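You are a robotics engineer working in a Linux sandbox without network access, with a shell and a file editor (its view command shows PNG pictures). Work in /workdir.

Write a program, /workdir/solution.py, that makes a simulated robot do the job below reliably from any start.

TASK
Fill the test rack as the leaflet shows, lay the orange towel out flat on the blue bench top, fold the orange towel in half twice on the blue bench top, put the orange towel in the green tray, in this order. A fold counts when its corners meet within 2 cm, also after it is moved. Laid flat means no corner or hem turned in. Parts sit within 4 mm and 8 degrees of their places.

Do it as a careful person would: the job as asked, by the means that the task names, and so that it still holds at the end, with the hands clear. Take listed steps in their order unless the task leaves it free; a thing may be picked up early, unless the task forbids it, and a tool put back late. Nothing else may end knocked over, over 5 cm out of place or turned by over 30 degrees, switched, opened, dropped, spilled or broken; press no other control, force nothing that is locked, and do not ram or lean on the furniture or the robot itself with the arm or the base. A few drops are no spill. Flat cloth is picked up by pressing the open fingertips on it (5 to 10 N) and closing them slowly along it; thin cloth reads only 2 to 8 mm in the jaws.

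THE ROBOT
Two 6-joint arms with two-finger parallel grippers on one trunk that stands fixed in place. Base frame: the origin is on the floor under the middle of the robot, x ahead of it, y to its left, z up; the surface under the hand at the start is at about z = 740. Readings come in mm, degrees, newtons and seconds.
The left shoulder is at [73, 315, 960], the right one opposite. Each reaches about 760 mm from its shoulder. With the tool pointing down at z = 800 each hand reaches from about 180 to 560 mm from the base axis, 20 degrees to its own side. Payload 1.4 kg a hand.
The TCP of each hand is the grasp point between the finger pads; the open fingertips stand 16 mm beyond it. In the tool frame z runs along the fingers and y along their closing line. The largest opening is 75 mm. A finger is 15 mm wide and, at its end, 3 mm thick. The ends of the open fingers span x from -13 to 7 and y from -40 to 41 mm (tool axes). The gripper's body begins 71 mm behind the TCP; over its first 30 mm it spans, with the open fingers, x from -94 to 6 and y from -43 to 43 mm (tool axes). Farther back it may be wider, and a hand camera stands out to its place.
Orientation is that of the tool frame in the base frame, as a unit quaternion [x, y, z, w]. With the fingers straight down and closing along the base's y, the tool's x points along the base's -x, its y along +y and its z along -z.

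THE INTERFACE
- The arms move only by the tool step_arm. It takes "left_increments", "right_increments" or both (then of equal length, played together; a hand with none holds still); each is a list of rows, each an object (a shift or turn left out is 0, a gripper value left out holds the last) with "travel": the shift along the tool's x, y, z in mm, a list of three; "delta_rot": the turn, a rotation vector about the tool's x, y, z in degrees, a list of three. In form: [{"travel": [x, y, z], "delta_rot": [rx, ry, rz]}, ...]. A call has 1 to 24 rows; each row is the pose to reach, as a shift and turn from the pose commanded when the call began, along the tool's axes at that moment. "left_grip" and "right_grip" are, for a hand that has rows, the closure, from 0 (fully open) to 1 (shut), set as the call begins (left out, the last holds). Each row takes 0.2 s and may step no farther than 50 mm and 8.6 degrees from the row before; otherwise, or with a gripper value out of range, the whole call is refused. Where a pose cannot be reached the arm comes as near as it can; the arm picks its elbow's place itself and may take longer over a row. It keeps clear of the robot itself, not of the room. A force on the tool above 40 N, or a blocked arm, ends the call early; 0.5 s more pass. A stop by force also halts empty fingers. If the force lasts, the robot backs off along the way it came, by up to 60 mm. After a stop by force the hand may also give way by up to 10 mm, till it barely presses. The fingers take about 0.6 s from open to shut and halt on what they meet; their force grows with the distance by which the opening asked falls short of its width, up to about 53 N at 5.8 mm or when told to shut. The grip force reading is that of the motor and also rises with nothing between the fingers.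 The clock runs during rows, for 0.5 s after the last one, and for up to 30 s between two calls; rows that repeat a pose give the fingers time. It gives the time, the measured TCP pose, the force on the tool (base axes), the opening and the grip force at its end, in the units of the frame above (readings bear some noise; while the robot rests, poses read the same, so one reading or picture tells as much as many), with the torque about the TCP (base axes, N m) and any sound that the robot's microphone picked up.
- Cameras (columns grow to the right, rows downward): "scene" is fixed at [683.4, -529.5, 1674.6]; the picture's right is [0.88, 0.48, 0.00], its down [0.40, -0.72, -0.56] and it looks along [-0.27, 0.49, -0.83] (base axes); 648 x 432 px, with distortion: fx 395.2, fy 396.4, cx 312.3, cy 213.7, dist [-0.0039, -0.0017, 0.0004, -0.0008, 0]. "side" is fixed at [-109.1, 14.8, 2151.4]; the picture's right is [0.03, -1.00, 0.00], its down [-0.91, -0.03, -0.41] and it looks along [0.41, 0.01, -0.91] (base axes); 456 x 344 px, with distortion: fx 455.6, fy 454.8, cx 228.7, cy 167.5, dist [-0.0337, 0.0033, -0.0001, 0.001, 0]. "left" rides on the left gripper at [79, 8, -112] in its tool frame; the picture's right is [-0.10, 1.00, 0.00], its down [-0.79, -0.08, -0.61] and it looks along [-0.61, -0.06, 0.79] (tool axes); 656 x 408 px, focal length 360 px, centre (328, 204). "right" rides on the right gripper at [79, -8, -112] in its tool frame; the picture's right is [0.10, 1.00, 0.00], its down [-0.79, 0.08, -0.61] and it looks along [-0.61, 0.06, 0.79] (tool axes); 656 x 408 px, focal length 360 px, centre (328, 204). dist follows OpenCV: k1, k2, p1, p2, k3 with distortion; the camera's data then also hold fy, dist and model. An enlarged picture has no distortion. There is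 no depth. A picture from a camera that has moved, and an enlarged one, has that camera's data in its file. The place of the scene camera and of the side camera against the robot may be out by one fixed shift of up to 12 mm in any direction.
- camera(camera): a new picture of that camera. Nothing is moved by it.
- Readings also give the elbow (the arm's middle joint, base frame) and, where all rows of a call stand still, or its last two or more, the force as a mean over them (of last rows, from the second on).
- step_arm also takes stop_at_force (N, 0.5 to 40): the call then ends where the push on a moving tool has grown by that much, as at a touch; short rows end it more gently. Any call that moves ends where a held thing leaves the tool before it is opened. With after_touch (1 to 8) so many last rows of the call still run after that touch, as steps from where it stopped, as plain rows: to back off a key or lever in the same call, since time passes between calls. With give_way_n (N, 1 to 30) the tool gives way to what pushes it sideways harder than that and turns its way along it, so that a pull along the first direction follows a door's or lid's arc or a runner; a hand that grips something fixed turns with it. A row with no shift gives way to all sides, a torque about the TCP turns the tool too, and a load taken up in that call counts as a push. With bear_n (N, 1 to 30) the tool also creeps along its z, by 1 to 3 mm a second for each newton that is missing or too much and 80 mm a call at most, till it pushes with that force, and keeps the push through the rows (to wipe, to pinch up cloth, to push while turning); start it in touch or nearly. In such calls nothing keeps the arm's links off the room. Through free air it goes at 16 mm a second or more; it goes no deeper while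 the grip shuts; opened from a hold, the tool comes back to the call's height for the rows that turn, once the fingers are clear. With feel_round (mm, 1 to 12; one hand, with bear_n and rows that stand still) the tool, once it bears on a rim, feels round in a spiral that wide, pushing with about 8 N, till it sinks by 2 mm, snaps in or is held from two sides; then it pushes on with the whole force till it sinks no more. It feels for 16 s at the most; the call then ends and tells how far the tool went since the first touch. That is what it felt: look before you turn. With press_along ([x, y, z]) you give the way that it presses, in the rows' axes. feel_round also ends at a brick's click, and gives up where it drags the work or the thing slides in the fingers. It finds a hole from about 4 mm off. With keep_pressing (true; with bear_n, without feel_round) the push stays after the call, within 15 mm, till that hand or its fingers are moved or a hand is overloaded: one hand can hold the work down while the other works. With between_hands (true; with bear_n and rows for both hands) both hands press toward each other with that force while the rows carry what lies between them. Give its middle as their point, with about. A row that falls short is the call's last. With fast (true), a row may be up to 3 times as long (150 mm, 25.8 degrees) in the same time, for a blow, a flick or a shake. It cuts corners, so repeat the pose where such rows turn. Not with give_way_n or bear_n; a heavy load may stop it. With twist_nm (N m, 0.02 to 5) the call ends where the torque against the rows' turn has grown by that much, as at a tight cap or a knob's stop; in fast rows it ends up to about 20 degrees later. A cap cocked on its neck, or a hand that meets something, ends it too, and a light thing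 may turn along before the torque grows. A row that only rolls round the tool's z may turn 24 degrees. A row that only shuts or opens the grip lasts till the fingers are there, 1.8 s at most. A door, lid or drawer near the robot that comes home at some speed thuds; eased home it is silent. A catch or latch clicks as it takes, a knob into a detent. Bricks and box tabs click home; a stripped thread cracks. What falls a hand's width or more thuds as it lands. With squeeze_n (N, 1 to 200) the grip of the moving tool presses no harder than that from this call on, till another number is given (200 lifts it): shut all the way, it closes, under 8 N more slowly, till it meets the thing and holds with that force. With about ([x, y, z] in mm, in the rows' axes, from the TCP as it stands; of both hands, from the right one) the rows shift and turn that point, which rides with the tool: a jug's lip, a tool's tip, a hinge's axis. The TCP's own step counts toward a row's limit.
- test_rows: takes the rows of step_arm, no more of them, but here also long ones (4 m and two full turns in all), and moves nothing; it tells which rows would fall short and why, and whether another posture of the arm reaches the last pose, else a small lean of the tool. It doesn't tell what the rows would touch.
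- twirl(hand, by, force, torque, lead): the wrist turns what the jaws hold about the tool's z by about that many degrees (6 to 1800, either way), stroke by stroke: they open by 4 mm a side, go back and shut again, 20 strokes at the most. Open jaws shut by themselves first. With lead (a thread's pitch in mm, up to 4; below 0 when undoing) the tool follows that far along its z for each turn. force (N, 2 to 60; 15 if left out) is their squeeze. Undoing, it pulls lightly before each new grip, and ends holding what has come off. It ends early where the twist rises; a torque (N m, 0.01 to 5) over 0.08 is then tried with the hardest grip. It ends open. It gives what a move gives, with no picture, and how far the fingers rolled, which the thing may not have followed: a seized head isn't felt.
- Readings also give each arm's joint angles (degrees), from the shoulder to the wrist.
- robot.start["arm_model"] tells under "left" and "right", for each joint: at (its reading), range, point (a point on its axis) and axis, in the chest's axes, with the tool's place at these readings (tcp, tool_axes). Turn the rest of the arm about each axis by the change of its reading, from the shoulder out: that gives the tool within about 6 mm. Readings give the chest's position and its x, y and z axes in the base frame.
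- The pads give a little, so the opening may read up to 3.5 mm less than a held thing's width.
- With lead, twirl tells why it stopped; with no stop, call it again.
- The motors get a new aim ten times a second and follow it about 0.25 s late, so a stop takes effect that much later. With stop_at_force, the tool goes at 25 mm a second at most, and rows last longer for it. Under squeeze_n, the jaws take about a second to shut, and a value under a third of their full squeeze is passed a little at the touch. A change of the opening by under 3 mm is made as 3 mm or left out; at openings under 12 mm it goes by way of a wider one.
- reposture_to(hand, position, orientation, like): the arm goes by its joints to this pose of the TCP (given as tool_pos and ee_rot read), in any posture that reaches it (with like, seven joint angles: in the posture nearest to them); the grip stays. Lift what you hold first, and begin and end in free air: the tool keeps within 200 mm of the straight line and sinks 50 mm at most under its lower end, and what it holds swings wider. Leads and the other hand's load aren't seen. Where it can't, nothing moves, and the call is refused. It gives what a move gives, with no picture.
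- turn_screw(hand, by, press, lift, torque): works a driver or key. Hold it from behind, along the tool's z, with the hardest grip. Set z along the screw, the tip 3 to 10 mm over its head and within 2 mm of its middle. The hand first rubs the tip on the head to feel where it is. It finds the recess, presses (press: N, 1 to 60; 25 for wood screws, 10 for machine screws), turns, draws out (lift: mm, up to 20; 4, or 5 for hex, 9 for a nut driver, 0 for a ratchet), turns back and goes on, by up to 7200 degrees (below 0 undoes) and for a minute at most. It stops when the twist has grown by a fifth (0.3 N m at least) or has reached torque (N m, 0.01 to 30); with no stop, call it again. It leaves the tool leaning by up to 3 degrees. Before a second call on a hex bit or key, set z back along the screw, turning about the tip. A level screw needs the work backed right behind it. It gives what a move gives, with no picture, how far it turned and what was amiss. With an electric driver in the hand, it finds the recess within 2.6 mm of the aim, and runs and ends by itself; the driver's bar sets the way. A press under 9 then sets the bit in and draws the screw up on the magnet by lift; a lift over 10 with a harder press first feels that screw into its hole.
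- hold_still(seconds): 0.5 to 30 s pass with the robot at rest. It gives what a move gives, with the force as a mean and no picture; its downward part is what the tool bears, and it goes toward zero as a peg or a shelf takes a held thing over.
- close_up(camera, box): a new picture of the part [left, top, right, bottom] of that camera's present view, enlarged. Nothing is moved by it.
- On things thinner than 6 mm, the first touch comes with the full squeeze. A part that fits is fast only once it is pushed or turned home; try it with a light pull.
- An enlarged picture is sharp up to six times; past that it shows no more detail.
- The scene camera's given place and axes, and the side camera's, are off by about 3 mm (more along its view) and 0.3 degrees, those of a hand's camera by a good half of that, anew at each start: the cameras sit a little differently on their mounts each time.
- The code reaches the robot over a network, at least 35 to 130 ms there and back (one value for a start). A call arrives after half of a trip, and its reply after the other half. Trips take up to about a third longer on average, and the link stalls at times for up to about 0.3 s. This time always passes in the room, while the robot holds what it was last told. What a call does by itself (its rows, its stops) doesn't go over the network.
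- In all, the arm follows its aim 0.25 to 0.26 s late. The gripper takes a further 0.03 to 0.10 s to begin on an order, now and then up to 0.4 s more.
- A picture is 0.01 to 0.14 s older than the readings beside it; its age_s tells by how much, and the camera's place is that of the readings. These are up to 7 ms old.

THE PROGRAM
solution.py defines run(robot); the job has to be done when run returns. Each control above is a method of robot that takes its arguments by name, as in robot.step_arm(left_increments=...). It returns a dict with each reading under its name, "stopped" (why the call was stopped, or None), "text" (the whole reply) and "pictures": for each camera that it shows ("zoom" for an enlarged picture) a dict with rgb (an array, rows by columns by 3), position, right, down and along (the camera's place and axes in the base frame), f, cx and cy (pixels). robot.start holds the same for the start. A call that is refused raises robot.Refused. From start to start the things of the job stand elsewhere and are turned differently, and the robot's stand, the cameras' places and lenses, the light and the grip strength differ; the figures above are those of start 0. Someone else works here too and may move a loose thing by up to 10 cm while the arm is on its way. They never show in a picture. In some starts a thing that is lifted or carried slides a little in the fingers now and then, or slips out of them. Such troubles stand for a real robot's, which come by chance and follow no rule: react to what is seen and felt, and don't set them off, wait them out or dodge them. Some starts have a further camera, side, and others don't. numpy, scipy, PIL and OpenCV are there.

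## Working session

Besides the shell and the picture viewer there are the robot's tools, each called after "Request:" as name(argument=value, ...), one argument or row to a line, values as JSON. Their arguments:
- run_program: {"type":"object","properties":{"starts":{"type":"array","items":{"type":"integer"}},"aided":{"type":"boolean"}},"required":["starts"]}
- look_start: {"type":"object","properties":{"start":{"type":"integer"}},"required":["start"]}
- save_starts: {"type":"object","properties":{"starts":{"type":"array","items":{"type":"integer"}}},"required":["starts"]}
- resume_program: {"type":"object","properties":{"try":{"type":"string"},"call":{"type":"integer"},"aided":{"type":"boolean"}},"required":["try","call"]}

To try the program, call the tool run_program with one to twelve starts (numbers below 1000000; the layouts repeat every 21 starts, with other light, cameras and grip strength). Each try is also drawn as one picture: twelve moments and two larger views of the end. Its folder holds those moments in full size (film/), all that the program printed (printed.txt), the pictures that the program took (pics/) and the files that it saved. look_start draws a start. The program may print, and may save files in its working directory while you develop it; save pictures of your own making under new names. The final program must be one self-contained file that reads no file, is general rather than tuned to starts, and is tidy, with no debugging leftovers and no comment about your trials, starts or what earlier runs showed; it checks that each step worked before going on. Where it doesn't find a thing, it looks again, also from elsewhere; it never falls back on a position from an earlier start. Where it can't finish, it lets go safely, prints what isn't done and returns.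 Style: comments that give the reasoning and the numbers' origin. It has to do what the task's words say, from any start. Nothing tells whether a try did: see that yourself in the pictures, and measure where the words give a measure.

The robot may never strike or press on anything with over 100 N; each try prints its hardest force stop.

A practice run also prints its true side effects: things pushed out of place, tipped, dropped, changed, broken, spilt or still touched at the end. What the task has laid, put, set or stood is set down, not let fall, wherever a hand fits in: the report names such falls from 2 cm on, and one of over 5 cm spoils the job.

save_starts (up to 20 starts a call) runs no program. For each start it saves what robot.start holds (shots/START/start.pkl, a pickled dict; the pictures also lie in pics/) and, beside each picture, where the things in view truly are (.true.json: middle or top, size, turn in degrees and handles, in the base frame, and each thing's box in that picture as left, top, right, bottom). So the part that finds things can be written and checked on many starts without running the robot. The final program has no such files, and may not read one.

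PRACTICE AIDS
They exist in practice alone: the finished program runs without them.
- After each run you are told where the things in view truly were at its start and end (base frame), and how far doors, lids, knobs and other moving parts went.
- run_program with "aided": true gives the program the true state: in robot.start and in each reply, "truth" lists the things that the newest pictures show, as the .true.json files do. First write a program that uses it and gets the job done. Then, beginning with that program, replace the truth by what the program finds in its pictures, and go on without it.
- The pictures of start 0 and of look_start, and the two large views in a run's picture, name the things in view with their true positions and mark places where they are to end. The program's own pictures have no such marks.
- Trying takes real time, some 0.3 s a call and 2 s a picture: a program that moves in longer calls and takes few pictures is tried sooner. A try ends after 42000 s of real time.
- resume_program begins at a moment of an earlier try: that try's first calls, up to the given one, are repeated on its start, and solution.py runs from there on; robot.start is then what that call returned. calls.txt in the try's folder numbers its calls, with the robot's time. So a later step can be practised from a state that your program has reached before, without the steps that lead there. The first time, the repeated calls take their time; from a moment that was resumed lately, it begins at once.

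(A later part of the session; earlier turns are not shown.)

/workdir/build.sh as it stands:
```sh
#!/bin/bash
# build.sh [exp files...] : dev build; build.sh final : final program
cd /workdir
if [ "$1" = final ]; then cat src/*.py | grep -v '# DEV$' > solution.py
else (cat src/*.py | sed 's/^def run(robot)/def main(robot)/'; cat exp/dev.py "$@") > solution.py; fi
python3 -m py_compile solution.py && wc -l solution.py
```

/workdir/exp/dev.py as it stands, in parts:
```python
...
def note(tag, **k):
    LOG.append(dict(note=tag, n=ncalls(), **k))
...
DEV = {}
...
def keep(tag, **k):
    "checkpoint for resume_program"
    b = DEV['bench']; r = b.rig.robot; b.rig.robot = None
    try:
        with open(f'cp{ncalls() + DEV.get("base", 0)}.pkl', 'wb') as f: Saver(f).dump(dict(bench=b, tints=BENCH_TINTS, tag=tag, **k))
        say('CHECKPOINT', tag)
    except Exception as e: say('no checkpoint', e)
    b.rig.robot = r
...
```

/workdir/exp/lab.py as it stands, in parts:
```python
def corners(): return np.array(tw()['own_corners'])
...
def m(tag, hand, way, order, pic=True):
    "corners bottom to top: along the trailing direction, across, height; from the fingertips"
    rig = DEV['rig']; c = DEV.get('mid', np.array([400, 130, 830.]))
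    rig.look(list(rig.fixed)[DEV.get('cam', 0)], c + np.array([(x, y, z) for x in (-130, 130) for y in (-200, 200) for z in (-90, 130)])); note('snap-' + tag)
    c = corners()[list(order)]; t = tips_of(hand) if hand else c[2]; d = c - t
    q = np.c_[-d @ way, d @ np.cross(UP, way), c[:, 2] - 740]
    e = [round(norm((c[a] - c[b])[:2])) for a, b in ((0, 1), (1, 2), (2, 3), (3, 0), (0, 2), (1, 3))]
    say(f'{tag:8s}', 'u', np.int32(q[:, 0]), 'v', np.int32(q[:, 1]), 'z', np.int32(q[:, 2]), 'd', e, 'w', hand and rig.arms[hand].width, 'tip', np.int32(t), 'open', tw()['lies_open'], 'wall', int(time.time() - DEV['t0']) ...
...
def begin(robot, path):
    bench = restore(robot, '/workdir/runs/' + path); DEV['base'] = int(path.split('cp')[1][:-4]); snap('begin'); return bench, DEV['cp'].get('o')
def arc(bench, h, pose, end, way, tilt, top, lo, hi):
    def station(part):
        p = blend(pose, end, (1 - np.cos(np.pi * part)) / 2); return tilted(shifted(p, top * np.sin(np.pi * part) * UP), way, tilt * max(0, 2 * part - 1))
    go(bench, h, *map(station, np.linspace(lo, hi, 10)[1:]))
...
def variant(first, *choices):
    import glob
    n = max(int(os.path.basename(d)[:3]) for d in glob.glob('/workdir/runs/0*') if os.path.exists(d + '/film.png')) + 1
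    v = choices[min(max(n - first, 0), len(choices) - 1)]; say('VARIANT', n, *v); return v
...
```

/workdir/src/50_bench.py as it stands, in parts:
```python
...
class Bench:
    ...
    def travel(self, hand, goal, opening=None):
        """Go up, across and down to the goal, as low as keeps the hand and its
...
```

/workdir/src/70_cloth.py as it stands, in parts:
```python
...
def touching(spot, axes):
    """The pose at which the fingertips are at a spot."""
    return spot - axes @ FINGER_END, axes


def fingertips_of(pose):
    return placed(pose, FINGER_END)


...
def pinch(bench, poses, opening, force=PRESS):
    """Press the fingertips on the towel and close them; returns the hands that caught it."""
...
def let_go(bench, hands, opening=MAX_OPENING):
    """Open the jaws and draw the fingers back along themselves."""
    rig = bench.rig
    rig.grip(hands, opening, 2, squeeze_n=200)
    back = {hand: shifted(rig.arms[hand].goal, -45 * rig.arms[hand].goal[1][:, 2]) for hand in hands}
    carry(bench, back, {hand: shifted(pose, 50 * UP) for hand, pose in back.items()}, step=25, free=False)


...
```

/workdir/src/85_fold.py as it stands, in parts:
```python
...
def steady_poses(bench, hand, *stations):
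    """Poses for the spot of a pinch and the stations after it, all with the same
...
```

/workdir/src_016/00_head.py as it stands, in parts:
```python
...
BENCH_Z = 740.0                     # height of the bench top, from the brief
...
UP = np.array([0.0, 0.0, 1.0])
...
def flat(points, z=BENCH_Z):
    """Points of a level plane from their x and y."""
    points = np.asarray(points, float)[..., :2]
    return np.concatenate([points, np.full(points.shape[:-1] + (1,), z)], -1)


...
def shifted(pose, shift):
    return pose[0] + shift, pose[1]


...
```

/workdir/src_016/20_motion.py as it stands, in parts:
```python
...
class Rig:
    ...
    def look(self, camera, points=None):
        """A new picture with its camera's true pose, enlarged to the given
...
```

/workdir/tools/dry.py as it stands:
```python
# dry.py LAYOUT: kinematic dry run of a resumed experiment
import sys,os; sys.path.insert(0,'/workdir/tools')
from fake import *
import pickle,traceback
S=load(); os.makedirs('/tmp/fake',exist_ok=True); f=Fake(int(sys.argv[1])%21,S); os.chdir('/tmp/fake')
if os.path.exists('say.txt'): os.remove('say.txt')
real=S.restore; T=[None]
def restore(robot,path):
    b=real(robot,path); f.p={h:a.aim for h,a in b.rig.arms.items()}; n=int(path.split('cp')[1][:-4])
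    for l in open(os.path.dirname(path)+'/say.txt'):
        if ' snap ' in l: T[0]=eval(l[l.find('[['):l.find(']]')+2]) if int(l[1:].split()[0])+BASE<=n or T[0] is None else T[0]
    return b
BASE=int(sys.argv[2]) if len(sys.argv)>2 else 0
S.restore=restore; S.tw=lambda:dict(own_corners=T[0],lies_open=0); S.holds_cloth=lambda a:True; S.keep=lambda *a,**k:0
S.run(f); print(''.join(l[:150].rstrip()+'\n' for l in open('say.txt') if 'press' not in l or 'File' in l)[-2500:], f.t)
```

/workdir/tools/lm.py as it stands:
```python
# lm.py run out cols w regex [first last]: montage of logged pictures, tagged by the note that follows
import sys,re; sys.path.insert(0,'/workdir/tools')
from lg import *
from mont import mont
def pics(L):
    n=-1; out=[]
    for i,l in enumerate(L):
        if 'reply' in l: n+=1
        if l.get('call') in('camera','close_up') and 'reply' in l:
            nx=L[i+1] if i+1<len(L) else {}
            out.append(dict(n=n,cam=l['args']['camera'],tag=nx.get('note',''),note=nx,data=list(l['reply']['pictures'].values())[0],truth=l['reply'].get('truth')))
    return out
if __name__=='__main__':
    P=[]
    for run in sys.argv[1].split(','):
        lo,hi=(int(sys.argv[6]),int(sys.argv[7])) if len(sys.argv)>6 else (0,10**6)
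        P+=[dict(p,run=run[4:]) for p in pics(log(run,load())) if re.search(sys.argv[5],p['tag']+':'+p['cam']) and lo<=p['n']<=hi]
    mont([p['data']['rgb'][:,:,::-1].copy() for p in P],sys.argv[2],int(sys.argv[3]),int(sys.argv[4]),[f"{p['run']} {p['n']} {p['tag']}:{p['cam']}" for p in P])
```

Request:
resume_program(
  try="017_start115",
  call=175,
  aided=true,
)

```text
start 115: the program ran to its end; ended at 387 s after 14 calls; force stops 0; side effects: kit acidity on the floor; kit vial on the floor; kit ammonia on the floor; kit nitrite on the floor; kit vial on the floor; kit cup on the floor; picture: runs/021_start115/film.png
truly, at the start (base frame, mm): acidity test bottle middle [225.0, 126.0, 776.0], turned -117.0 degrees; sample vial middle [259.0, 460.0, 770.0], turned 159.0 degrees; ammonia test bottle middle [340.0, 409.0, 776.0], turned -32.0 degrees; sample vial middle [253.0, 317.0, 770.0], turned 8.0 degrees; nitrite test bottle middle [441.0, 515.0, 776.0], turned 59.0 degrees; sample vial middle [461.0, 207.0, 770.0], turned 161.0 degrees; sample cup middle [351.0, 296.0, 765.0], turned 107.0 degrees; orange towel middle [511.0, 342.0, 761.0], its own corners [[515.0, 373.0, 743.0], [585.0, 258.0, 743.0], [536.0, 230.0, 759.0], [428.0, 428.0, 743.0]], 29% lying open; blue bench top top [565.0, 40.0, 740.0], turned -90.0 degrees; green tray top [480.0, -300.0, 744.0], turned -90.0 degrees; test rack middle [295.0, -280.0, 754.0], turned -90.0 degrees; towel tray middle [480.0, -300.0, 755.0], turned -90.0 degrees
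truly, at the end (base frame, mm): sample vial middle [256.0, 318.0, 750.0], turned 23.0 degrees; orange towel middle [363.0, 185.0, 754.0], its own corners [[310.0, 280.0, 743.0], [303.0, 263.0, 762.0], [304.0, 295.0, 754.0], [302.0, 279.0, 748.0]], 27% lying open; blue bench top top [565.0, 40.0, 740.0], turned -90.0 degrees; green tray top [480.0, -300.0, 744.0], turned -90.0 degrees; test rack middle [295.0, -280.0, 754.0], turned -90.0 degrees; towel tray middle [480.0, -300.0, 755.0], turned -90.0 degrees
```

Request:
resume_program(
  try="017_start115",
  call=175,
  aided=true,
)

```text
start 115: the program ran to its end; ended at 388 s after 14 calls; force stops 0; side effects: kit acidity on the floor; kit vial on the floor; kit ammonia on the floor; kit nitrite on the floor; kit vial on the floor; kit cup on the floor; picture: runs/022_start115/film.png
truly, at the start (base frame, mm): acidity test bottle middle [225.0, 126.0, 776.0], turned -117.0 degrees; sample vial middle [259.0, 460.0, 770.0], turned 159.0 degrees; ammonia test bottle middle [340.0, 409.0, 776.0], turned -32.0 degrees; sample vial middle [253.0, 317.0, 770.0], turned 8.0 degrees; nitrite test bottle middle [441.0, 515.0, 776.0], turned 59.0 degrees; sample vial middle [461.0, 207.0, 770.0], turned 161.0 degrees; sample cup middle [351.0, 296.0, 765.0], turned 107.0 degrees; orange towel middle [511.0, 342.0, 761.0], its own corners [[515.0, 373.0, 743.0], [585.0, 258.0, 743.0], [536.0, 230.0, 759.0], [428.0, 428.0, 743.0]], 29% lying open; blue bench top top [565.0, 40.0, 740.0], turned -90.0 degrees; green tray top [480.0, -300.0, 744.0], turned -90.0 degrees; test rack middle [295.0, -280.0, 754.0], turned -90.0 degrees; towel tray middle [480.0, -300.0, 755.0], turned -90.0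 degrees
truly, at the end (base frame, mm): sample vial middle [256.0, 318.0, 750.0], turned 23.0 degrees; orange towel middle [359.0, 181.0, 753.0], its own corners [[306.0, 269.0, 743.0], [289.0, 257.0, 767.0], [293.0, 288.0, 751.0], [298.0, 268.0, 748.0]], 28% lying open; blue bench top top [565.0, 40.0, 740.0], turned -90.0 degrees; green tray top [480.0, -300.0, 744.0], turned -90.0 degrees; test rack middle [295.0, -280.0, 754.0], turned -90.0 degrees; towel tray middle [480.0, -300.0, 755.0], turned -90.0 degrees
```

Request:
resume_program(
  try="017_start115",
  call=175,
  aided=true,
)

```text
start 115: the program ran to its end; ended at 387 s after 14 calls; force stops 0; side effects: kit acidity on the floor; kit vial on the floor; kit ammonia on the floor; kit nitrite on the floor; kit vial on the floor; kit cup on the floor; picture: runs/023_start115/film.png
truly, at the start (base frame, mm): acidity test bottle middle [225.0, 126.0, 776.0], turned -117.0 degrees; sample vial middle [259.0, 460.0, 770.0], turned 159.0 degrees; ammonia test bottle middle [340.0, 409.0, 776.0], turned -32.0 degrees; sample vial middle [253.0, 317.0, 770.0], turned 8.0 degrees; nitrite test bottle middle [441.0, 515.0, 776.0], turned 59.0 degrees; sample vial middle [461.0, 207.0, 770.0], turned 161.0 degrees; sample cup middle [351.0, 296.0, 765.0], turned 107.0 degrees; orange towel middle [511.0, 342.0, 761.0], its own corners [[515.0, 373.0, 743.0], [585.0, 258.0, 743.0], [536.0, 230.0, 759.0], [428.0, 428.0, 743.0]], 29% lying open; blue bench top top [565.0, 40.0, 740.0], turned -90.0 degrees; green tray top [480.0, -300.0, 744.0], turned -90.0 degrees; test rack middle [295.0, -280.0, 754.0], turned -90.0 degrees; towel tray middle [480.0, -300.0, 755.0],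 turned -90.0 degrees
truly, at the end (base frame, mm): sample vial middle [256.0, 318.0, 750.0], turned 23.0 degrees; orange towel middle [363.0, 166.0, 756.0], its own corners [[311.0, 278.0, 743.0], [289.0, 126.0, 769.0], [318.0, 294.0, 761.0], [302.0, 277.0, 748.0]], 28% lying open; blue bench top top [565.0, 40.0, 740.0], turned -90.0 degrees; green tray top [480.0, -300.0, 744.0], turned -90.0 degrees; test rack middle [295.0, -280.0, 754.0], turned -90.0 degrees; towel tray middle [480.0, -300.0, 755.0], turned -90.0 degrees; test kit leaflet middle [754.0, 61.0, 873.0], turned -98.0 degrees
```

Request:
resume_program(
  try="017_start115",
  call=175,
  aided=true,
)

```text
start 115: the program ran to its end; ended at 386 s after 14 calls; force stops 0; side effects: kit acidity on the floor; kit vial on the floor; kit ammonia on the floor; kit nitrite on the floor; kit vial on the floor; kit cup on the floor; picture: runs/024_start115/film.png
truly, at the start (base frame, mm): acidity test bottle middle [225.0, 126.0, 776.0], turned -117.0 degrees; sample vial middle [259.0, 460.0, 770.0], turned 159.0 degrees; ammonia test bottle middle [340.0, 409.0, 776.0], turned -32.0 degrees; sample vial middle [253.0, 317.0, 770.0], turned 8.0 degrees; nitrite test bottle middle [441.0, 515.0, 776.0], turned 59.0 degrees; sample vial middle [461.0, 207.0, 770.0], turned 161.0 degrees; sample cup middle [351.0, 296.0, 765.0], turned 107.0 degrees; orange towel middle [511.0, 342.0, 761.0], its own corners [[515.0, 373.0, 743.0], [585.0, 258.0, 743.0], [536.0, 230.0, 759.0], [428.0, 428.0, 743.0]], 29% lying open; blue bench top top [565.0, 40.0, 740.0], turned -90.0 degrees; green tray top [480.0, -300.0, 744.0], turned -90.0 degrees; test rack middle [295.0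, -280.0, 754.0], turned -90.0 degrees; towel tray middle [480.0, -300.0, 755.0], turned -90.0 degrees
truly, at the end (base frame, mm): sample vial middle [256.0, 318.0, 750.0], turned 23.0 degrees; orange towel middle [361.0, 185.0, 753.0], its own corners [[310.0, 279.0, 743.0], [301.0, 260.0, 766.0], [296.0, 292.0, 757.0], [302.0, 278.0, 748.0]], 27% lying open; blue bench top top [565.0, 40.0, 740.0], turned -90.0 degrees; green tray top [480.0, -300.0, 744.0], turned -90.0 degrees; test rack middle [295.0, -280.0, 754.0], turned -90.0 degrees; towel tray middle [480.0, -300.0, 755.0], turned -90.0 degrees; test kit leaflet middle [754.0, 61.0, 873.0], turned -98.0 degrees
```

```bash
cd /workdir; for r in 021 022 023 024; do grep -vE 'begin|CHECK' runs/${r}_start115/say.txt | cut -c1-200; done; python3 tools/e3.py 021,022,023,024 'snap-(top|end|free)|pinched' 4 400
```

```text
[1 360s] VARIANT 21 10 56 16 55 50 45
[4 370s]   press [('left', 20.9, 20, array([-2.9,  2. , 10.5]))]
[5 374s]   closed [('left', 11.0, 38.4)]
[9 379s] top      u [208 207 -26 -22] v [-44 -52 -41 -31] z [  3   8 152 144] d [8, 234, 11, 231, 235, 231] w 11.0 tip [354  71 881] open 0.33 wall 123
[11 384s] end      u [45 44  0 -2] v [-38 -46 -21 -29] z [ 3  8 63 59] d [8, 51, 9, 49, 48, 50] w 4.3 tip [348 234 780] open 0.26 wall 188
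[14 387s] free     u [-15 -16   0 -32] v [ 6 -2  0 -1] z [ 3  8 14 22] d [8, 16, 32, 18, 16, 16] w None tip [304 295 754] open 0.27 wall 221
[1 360s] VARIANT 22 10 56 8 55 50 45
[4 370s]   press [('left', 21.8, 20, array([-3.2,  2.5, 11.3]))]
[5 374s]   closed [('left', 4.7, 52.8)]
[9 379s] top      u [195 194   3 -19] v [-46 -55 -50 -20] z [  3   8 165 137] d [9, 191, 38, 217, 192, 217] w 4.5 tip [353  73 881] open 0.31 wall 139
[11 384s] end      u [ 37  36  32 -12] v [-38 -47 -42 -17] z [ 3  8 52 57] d [9, 6, 51, 54, 6, 57] w 4.1 tip [345 231 779] open 0.25 wall 190
[14 388s] free     u [-19 -20   0 -31] v [13  5  0 -4] z [ 3  8 11 27] d [8, 21, 31, 21, 23, 14] w None tip [293 288 751] open 0.28 wall 211
[1 360s] VARIANT 23 0 44 24 55 50 45
[4 370s]   press [('left', 14.7, 19, array([-1.9,  1.3,  7.2]))]
[5 373s]   closed [('left', 4.7, 49.8)]
[9 379s] top      u [203 202 -28 -19] v [-43 -52 -33 -67] z [  3   8 147  26] d [9, 232, 35, 224, 232, 223] w 4.0 tip [354  74 883] open 0.35 wall 82
[11 384s] end      u [  47   46  -10 -103] v [-37 -46 -38 -59] z [ 3  8 55 30] d [9, 58, 95, 153, 58, 151] w 4.0 tip [348 230 780] open 0.28 wall 120
[14 387s] free     u [ -16  -17    0 -168] v [ -7 -16   0 -29] z [ 3  8 21 29] d [9, 23, 170, 154, 17, 152] w None tip [318 294 761] open 0.28 wall 141
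[1 360s] VARIANT 24 10 56 16 0 75 45
[4 370s]   press [('left', 21.0, 20, array([-2.2,  0.7, 11.2]))]
[5 374s]   closed [('left', 11.3, 38.1)]
[9 379s] top      u [207 206 -25 -20] v [-44 -52 -41 -31] z [  3   8 153 145] d [8, 232, 11, 228, 233, 228] w 11.2 tip [354  71 881] open 0.33 wall 98
[11 382s] end      u [ 47  46 -25 -19] v [-36 -44 -38 -29] z [ 3  8 60 52] d [8, 72, 11, 67, 73, 68] w 11.3 tip [346 231 783] open 0.26 wall 123
[14 386s] free     u [-13 -14   0 -32] v [14  6  0  5] z [ 3  8 17 26] d [8, 15, 32, 21, 19, 18] w None tip [296 292 757] open 0.27 wall 137
```

View /workdir/v/p.png

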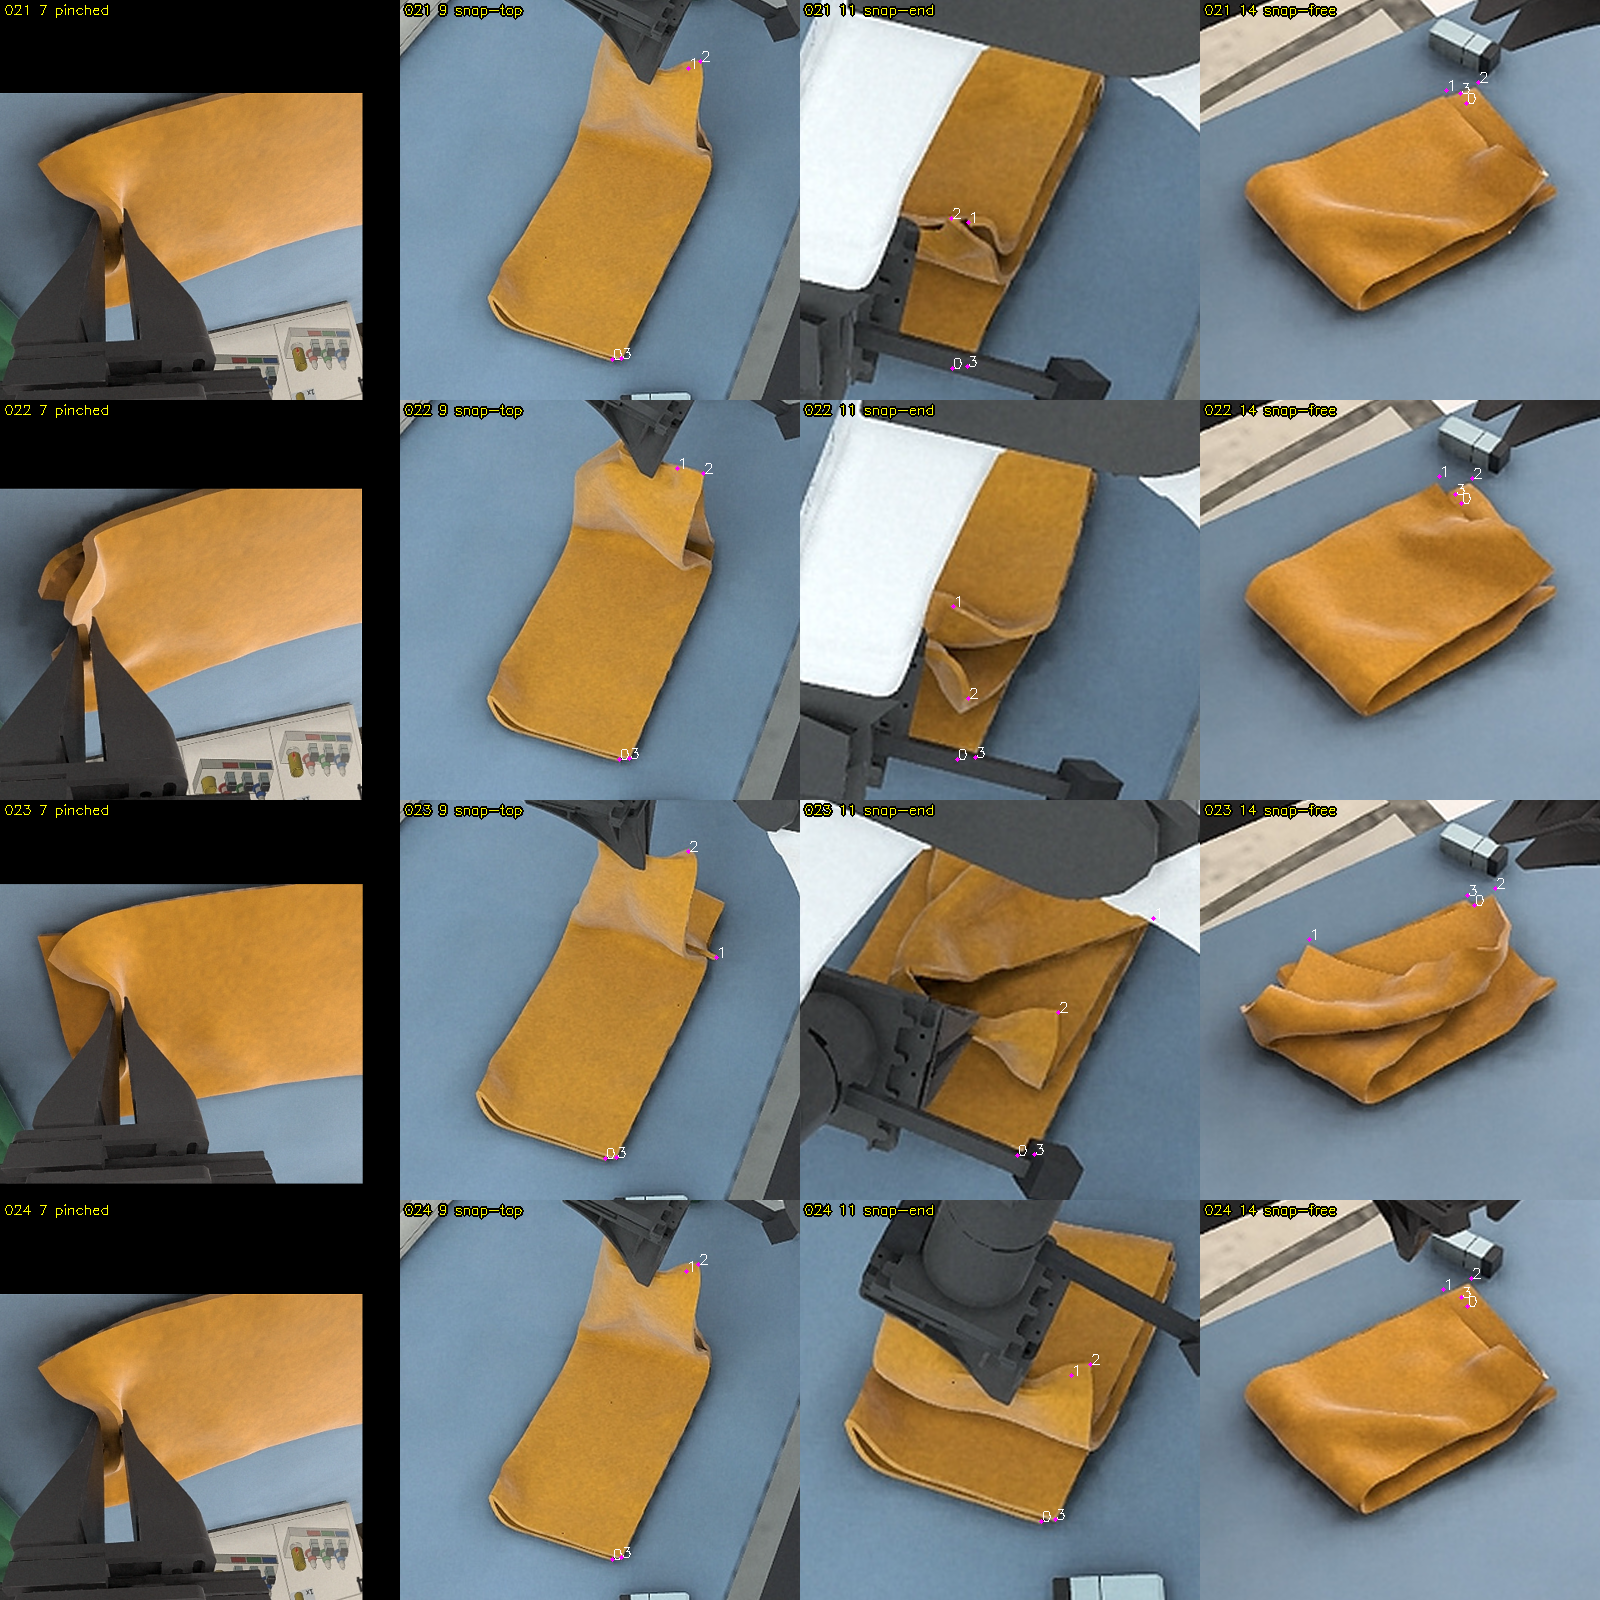

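```bash
cd /workdir
cat > exp/x4.py <<'E'
def main(robot):
    bench, o = begin(robot, '017_start115/cp175.pkl'); h = 'left'; order = (0, 3, 2, 1); c = corners()
    tilt0, opening, inset, tilt, wide, high = variant(25, (8, 72, 24, 0, 75, 45), (0, 56, 34, 0, 75, 45), (4, 56, 24, 0, 75, 45), (0, 72, 38, 0, 75, 45))
    a, b = (c[1] + c[2]) / 2, (c[0] + c[3]) / 2; short = inset + opening / 2 + 2
    pose, end = steady_poses(bench, h, (flat(a + [45, inset, 0], BENCH_Z + 10 - tilt0 / 2), 0, tilt0), (flat(b + [45, -short - 14, 0], BENCH_Z + high), 0))
    bench.travel(h, shifted(pose, 60 * UP), 75); pinch(bench, {h: pose}, opening, 9)
    bench.rig.look('scene', fingertips_of(pose) + np.array([[-80, -60, -10], [80, 90, 50], [-80, 90, 0], [80, -60, 0]])); note('pinched')
    arc(bench, h, pose, end, Y, tilt, 120, 0, 0.5); m('top', h, -Y, order)
    c = corners(); end = touching(flat((c[0] + c[3]) / 2 + [44, -short, 0], BENCH_Z + high), end[1])
    arc(bench, h, pose, end, Y, tilt, 120, 0.5, 1); m('end', h, -Y, order)
    let_go(bench, [h], wide); DEV['cam'] = 1; m('free', None, -Y, order); keep('fold2')
E
./build.sh exp/lab.py exp/x4.py && python3 tools/dry.py 115 | tail -3
```

```text
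2397 solution.py
[13 24s] end      u [  59   59 -335 -336] v [-36 -44 -60 -47] z [3 8 7 3] d [8, 395, 13, 396, 396, 396] w 0.0 tip [356 232 780] open 0 wall 0
[16 28s] free     u [395 395   0  -1] v [24 16  0 13] z [3 8 7 3] d [8, 395, 13, 396, 396, 396] w None tip [ 296 -103  747] open 0 wall 0
 27.599999999999998
```

Request:
resume_program(
  try="017_start115",
  call=175,
  aided=true,
)

```text
start 115: the program ran to its end; ended at 386 s after 14 calls; force stops 0; side effects: kit acidity on the floor; kit vial on the floor; kit ammonia on the floor; kit nitrite on the floor; kit vial on the floor; kit cup on the floor; picture: runs/025_start115/film.png
truly, at the start (base frame, mm): acidity test bottle middle [225.0, 126.0, 776.0], turned -117.0 degrees; sample vial middle [259.0, 460.0, 770.0], turned 159.0 degrees; ammonia test bottle middle [340.0, 409.0, 776.0], turned -32.0 degrees; sample vial middle [253.0, 317.0, 770.0], turned 8.0 degrees; nitrite test bottle middle [441.0, 515.0, 776.0], turned 59.0 degrees; sample vial middle [461.0, 207.0, 770.0], turned 161.0 degrees; sample cup middle [351.0, 296.0, 765.0], turned 107.0 degrees; orange towel middle [511.0, 342.0, 761.0], its own corners [[515.0, 373.0, 743.0], [585.0, 258.0, 743.0], [536.0, 230.0, 759.0], [428.0, 428.0, 743.0]], 29% lying open; blue bench top top [565.0, 40.0, 740.0], turned -90.0 degrees; green tray top [480.0, -300.0, 744.0], turned -90.0 degrees; test rack middle [295.0, -280.0, 754.0], turned -90.0 degrees; towel tray middle [480.0, -300.0, 755.0], turned -90.0 degrees
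truly, at the end (base frame, mm): sample vial middle [256.0, 318.0, 750.0], turned 23.0 degrees; orange towel middle [361.0, 186.0, 755.0], its own corners [[308.0, 273.0, 743.0], [304.0, 195.0, 767.0], [291.0, 204.0, 777.0], [299.0, 272.0, 748.0]], 25% lying open; blue bench top top [565.0, 40.0, 740.0], turned -90.0 degrees; green tray top [480.0, -300.0, 744.0], turned -90.0 degrees; test rack middle [295.0, -280.0, 754.0], turned -90.0 degrees; test kit leaflet middle [754.0, 61.0, 873.0], turned -98.0 degrees; towel tray middle [480.0, -300.0, 755.0], turned -90.0 degrees
```

Request:
resume_program(
  try="017_start115",
  call=175,
  aided=true,
)

```text
start 115: the program ran to its end; ended at 386 s after 14 calls; force stops 0; side effects: kit acidity on the floor; kit vial on the floor; kit ammonia on the floor; kit nitrite on the floor; kit vial on the floor; kit cup on the floor; picture: runs/026_start115/film.png
truly, at the start (base frame, mm): acidity test bottle middle [225.0, 126.0, 776.0], turned -117.0 degrees; sample vial middle [259.0, 460.0, 770.0], turned 159.0 degrees; ammonia test bottle middle [340.0, 409.0, 776.0], turned -32.0 degrees; sample vial middle [253.0, 317.0, 770.0], turned 8.0 degrees; nitrite test bottle middle [441.0, 515.0, 776.0], turned 59.0 degrees; sample vial middle [461.0, 207.0, 770.0], turned 161.0 degrees; sample cup middle [351.0, 296.0, 765.0], turned 107.0 degrees; orange towel middle [511.0, 342.0, 761.0], its own corners [[515.0, 373.0, 743.0], [585.0, 258.0, 743.0], [536.0, 230.0, 759.0], [428.0, 428.0, 743.0]], 29% lying open; blue bench top top [565.0, 40.0, 740.0], turned -90.0 degrees; green tray top [480.0, -300.0, 744.0], turned -90.0 degrees; test rack middle [295.0, -280.0, 754.0], turned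 -90.0 degrees; towel tray middle [480.0, -300.0, 755.0], turned -90.0 degrees
truly, at the end (base frame, mm): sample vial middle [256.0, 318.0, 750.0], turned 23.0 degrees; orange towel middle [365.0, 187.0, 755.0], its own corners [[310.0, 277.0, 743.0], [309.0, 200.0, 767.0], [297.0, 209.0, 781.0], [302.0, 276.0, 748.0]], 23% lying open; blue bench top top [565.0, 40.0, 740.0], turned -90.0 degrees; green tray top [480.0, -300.0, 744.0], turned -90.0 degrees; test rack middle [295.0, -280.0, 754.0], turned -90.0 degrees; test kit leaflet middle [754.0, 61.0, 873.0], turned -98.0 degrees; towel tray middle [480.0, -300.0, 755.0], turned -90.0 degrees
```

Request:
resume_program(
  try="017_start115",
  call=175,
  aided=true,
)

```text
start 115: the program ran to its end; ended at 387 s after 15 calls; force stops 0; side effects: kit acidity on the floor; kit vial on the floor; kit ammonia on the floor; kit nitrite on the floor; kit vial on the floor; kit cup on the floor; picture: runs/027_start115/film.png
truly, at the start (base frame, mm): acidity test bottle middle [225.0, 126.0, 776.0], turned -117.0 degrees; sample vial middle [259.0, 460.0, 770.0], turned 159.0 degrees; ammonia test bottle middle [340.0, 409.0, 776.0], turned -32.0 degrees; sample vial middle [253.0, 317.0, 770.0], turned 8.0 degrees; nitrite test bottle middle [441.0, 515.0, 776.0], turned 59.0 degrees; sample vial middle [461.0, 207.0, 770.0], turned 161.0 degrees; sample cup middle [351.0, 296.0, 765.0], turned 107.0 degrees; orange towel middle [511.0, 342.0, 761.0], its own corners [[515.0, 373.0, 743.0], [585.0, 258.0, 743.0], [536.0, 230.0, 759.0], [428.0, 428.0, 743.0]], 29% lying open; blue bench top top [565.0, 40.0, 740.0], turned -90.0 degrees; green tray top [480.0, -300.0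, 744.0], turned -90.0 degrees; test rack middle [295.0, -280.0, 754.0], turned -90.0 degrees; towel tray middle [480.0, -300.0, 755.0], turned -90.0 degrees
truly, at the end (base frame, mm): sample vial middle [256.0, 318.0, 750.0], turned 23.0 degrees; orange towel middle [359.0, 191.0, 755.0], its own corners [[307.0, 276.0, 743.0], [292.0, 221.0, 770.0], [281.0, 235.0, 788.0], [298.0, 275.0, 748.0]], 24% lying open; blue bench top top [565.0, 40.0, 740.0], turned -90.0 degrees; green tray top [480.0, -300.0, 744.0], turned -90.0 degrees; test rack middle [295.0, -280.0, 754.0], turned -90.0 degrees; test kit leaflet middle [754.0, 61.0, 873.0], turned -98.0 degrees; towel tray middle [480.0, -300.0, 755.0], turned -90.0 degrees
```

Request:
resume_program(
  try="017_start115",
  call=175,
  aided=true,
)

```text
start 115: the program ran to its end; ended at 387 s after 15 calls; force stops 0; side effects: kit acidity on the floor; kit vial on the floor; kit ammonia on the floor; kit nitrite on the floor; kit vial on the floor; kit cup on the floor; picture: runs/028_start115/film.png
truly, at the start (base frame, mm): acidity test bottle middle [225.0, 126.0, 776.0], turned -117.0 degrees; sample vial middle [259.0, 460.0, 770.0], turned 159.0 degrees; ammonia test bottle middle [340.0, 409.0, 776.0], turned -32.0 degrees; sample vial middle [253.0, 317.0, 770.0], turned 8.0 degrees; nitrite test bottle middle [441.0, 515.0, 776.0], turned 59.0 degrees; sample vial middle [461.0, 207.0, 770.0], turned 161.0 degrees; sample cup middle [351.0, 296.0, 765.0], turned 107.0 degrees; orange towel middle [511.0, 342.0, 761.0], its own corners [[515.0, 373.0, 743.0], [585.0, 258.0, 743.0], [536.0, 230.0, 759.0], [428.0, 428.0, 743.0]], 29% lying open; blue bench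 top top [565.0, 40.0, 740.0], turned -90.0 degrees; green tray top [480.0, -300.0, 744.0], turned -90.0 degrees; test rack middle [295.0, -280.0, 754.0], turned -90.0 degrees; towel tray middle [480.0, -300.0, 755.0], turned -90.0 degrees
truly, at the end (base frame, mm): sample vial middle [256.0, 318.0, 750.0], turned 23.0 degrees; orange towel middle [362.0, 182.0, 756.0], its own corners [[308.0, 271.0, 743.0], [304.0, 184.0, 766.0], [295.0, 192.0, 778.0], [300.0, 270.0, 748.0]], 24% lying open; blue bench top top [565.0, 40.0, 740.0], turned -90.0 degrees; green tray top [480.0, -300.0, 744.0], turned -90.0 degrees; test rack middle [295.0, -280.0, 754.0], turned -90.0 degrees; test kit leaflet middle [754.0, 61.0, 873.0], turned -98.0 degrees; towel tray middle [480.0, -300.0, 755.0], turned -90.0 degrees
```

```bash
cd /workdir; for r in 025 026 027 028; do grep -vE 'begin|CHECK|press' runs/${r}_start115/say.txt | cut -c1-170; done; python3 tools/e3.py 025,026,027,028 'snap-(top|end|free)|pinched' 4 400
```

```text
[1 360s] VARIANT 25 8 72 24 0 75 45
[5 374s]   closed [('left', 8.8, 40.8)]
[9 379s] top      u [202 201 -26 -28] v [-46 -55 -27 -20] z [  3   8 163 148] d [9, 230, 7, 232, 230, 233] w 8.6 tip [354  70 880] open 0.29 wall 124
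[11 383s] end      u [ 58  57 -24 -29] v [-38 -47 -27 -22] z [ 3  8 69 51] d [9, 84, 7, 89, 84, 91] w 8.5 tip [346 214 783] open 0.24 wall 150
[14 386s] free     u [69 68  0 -9] v [17  8  0 13] z [ 3  8 37 27] d [9, 68, 16, 78, 71, 77] w None tip [291 204 777] open 0.25 wall 165
[1 360s] VARIANT 26 0 56 34 0 75 45
[5 373s]   closed [('left', 10.4, 37.9)]
[9 378s] top      u [206 205 -29 -11] v [-44 -52 -29 -34] z [  3   8 156 123] d [8, 236, 19, 218, 236, 218] w 8.6 tip [354  70 882] open 0.29 wall 174
[11 382s] end      u [ 64  63 -30 -12] v [-40 -48 -26 -31] z [ 3  8 60 28] d [8, 97, 19, 78, 96, 78] w 8.6 tip [350 212 785] open 0.23 wall 219
[14 385s] free     u [68 67  0 -9] v [13  5  0 12] z [ 3  8 41 27] d [8, 67, 15, 77, 69, 76] w None tip [297 209 781] open 0.23 wall 239
[1 360s] VARIANT 27 4 56 24 0 75 45
[6 375s]   closed [('left', 9.5, 42.1)]
[10 380s] top      u [200 199 -16 -18] v [-47 -56 -31 -22] z [  3   8 175 152] d [9, 217, 9, 220, 218, 221] w 9.5 tip [354  75 882] open 0.29 wall 139
[12 384s] end      u [ 50  49 -15 -18] v [-37 -46 -29 -19] z [ 3  8 78 54] d [9, 67, 10, 71, 66, 73] w 9.4 tip [344 225 783] open 0.24 wall 170
[15 387s] free     u [ 41  40   0 -14] v [26 17  0 11] z [ 3  8 48 30] d [9, 43, 18, 57, 49, 54] w None tip [281 235 788] open 0.24 wall 188
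[1 360s] VARIANT 28 0 72 38 0 75 45
[6 375s]   closed [('left', 8.8, 41.2)]
[10 380s] top      u [201 200 -25 -10] v [-45 -53 -38 -31] z [  3   8 152 137] d [8, 226, 17, 212, 227, 212] w 8.6 tip [353  69 883] open 0.29 wall 162
[12 384s] end      u [ 73  72 -26 -11] v [-39 -47 -35 -28] z [ 3  8 56 40] d [8, 100, 17, 86, 100, 86] w 8.6 tip [347 197 784] open 0.23 wall 187
[15 387s] free     u [79 78  0 -8] v [13  5  0  9] z [ 3  8 38 26] d [8, 78, 12, 87, 80, 86] w None tip [295 192 778] open 0.24 wall 200
```

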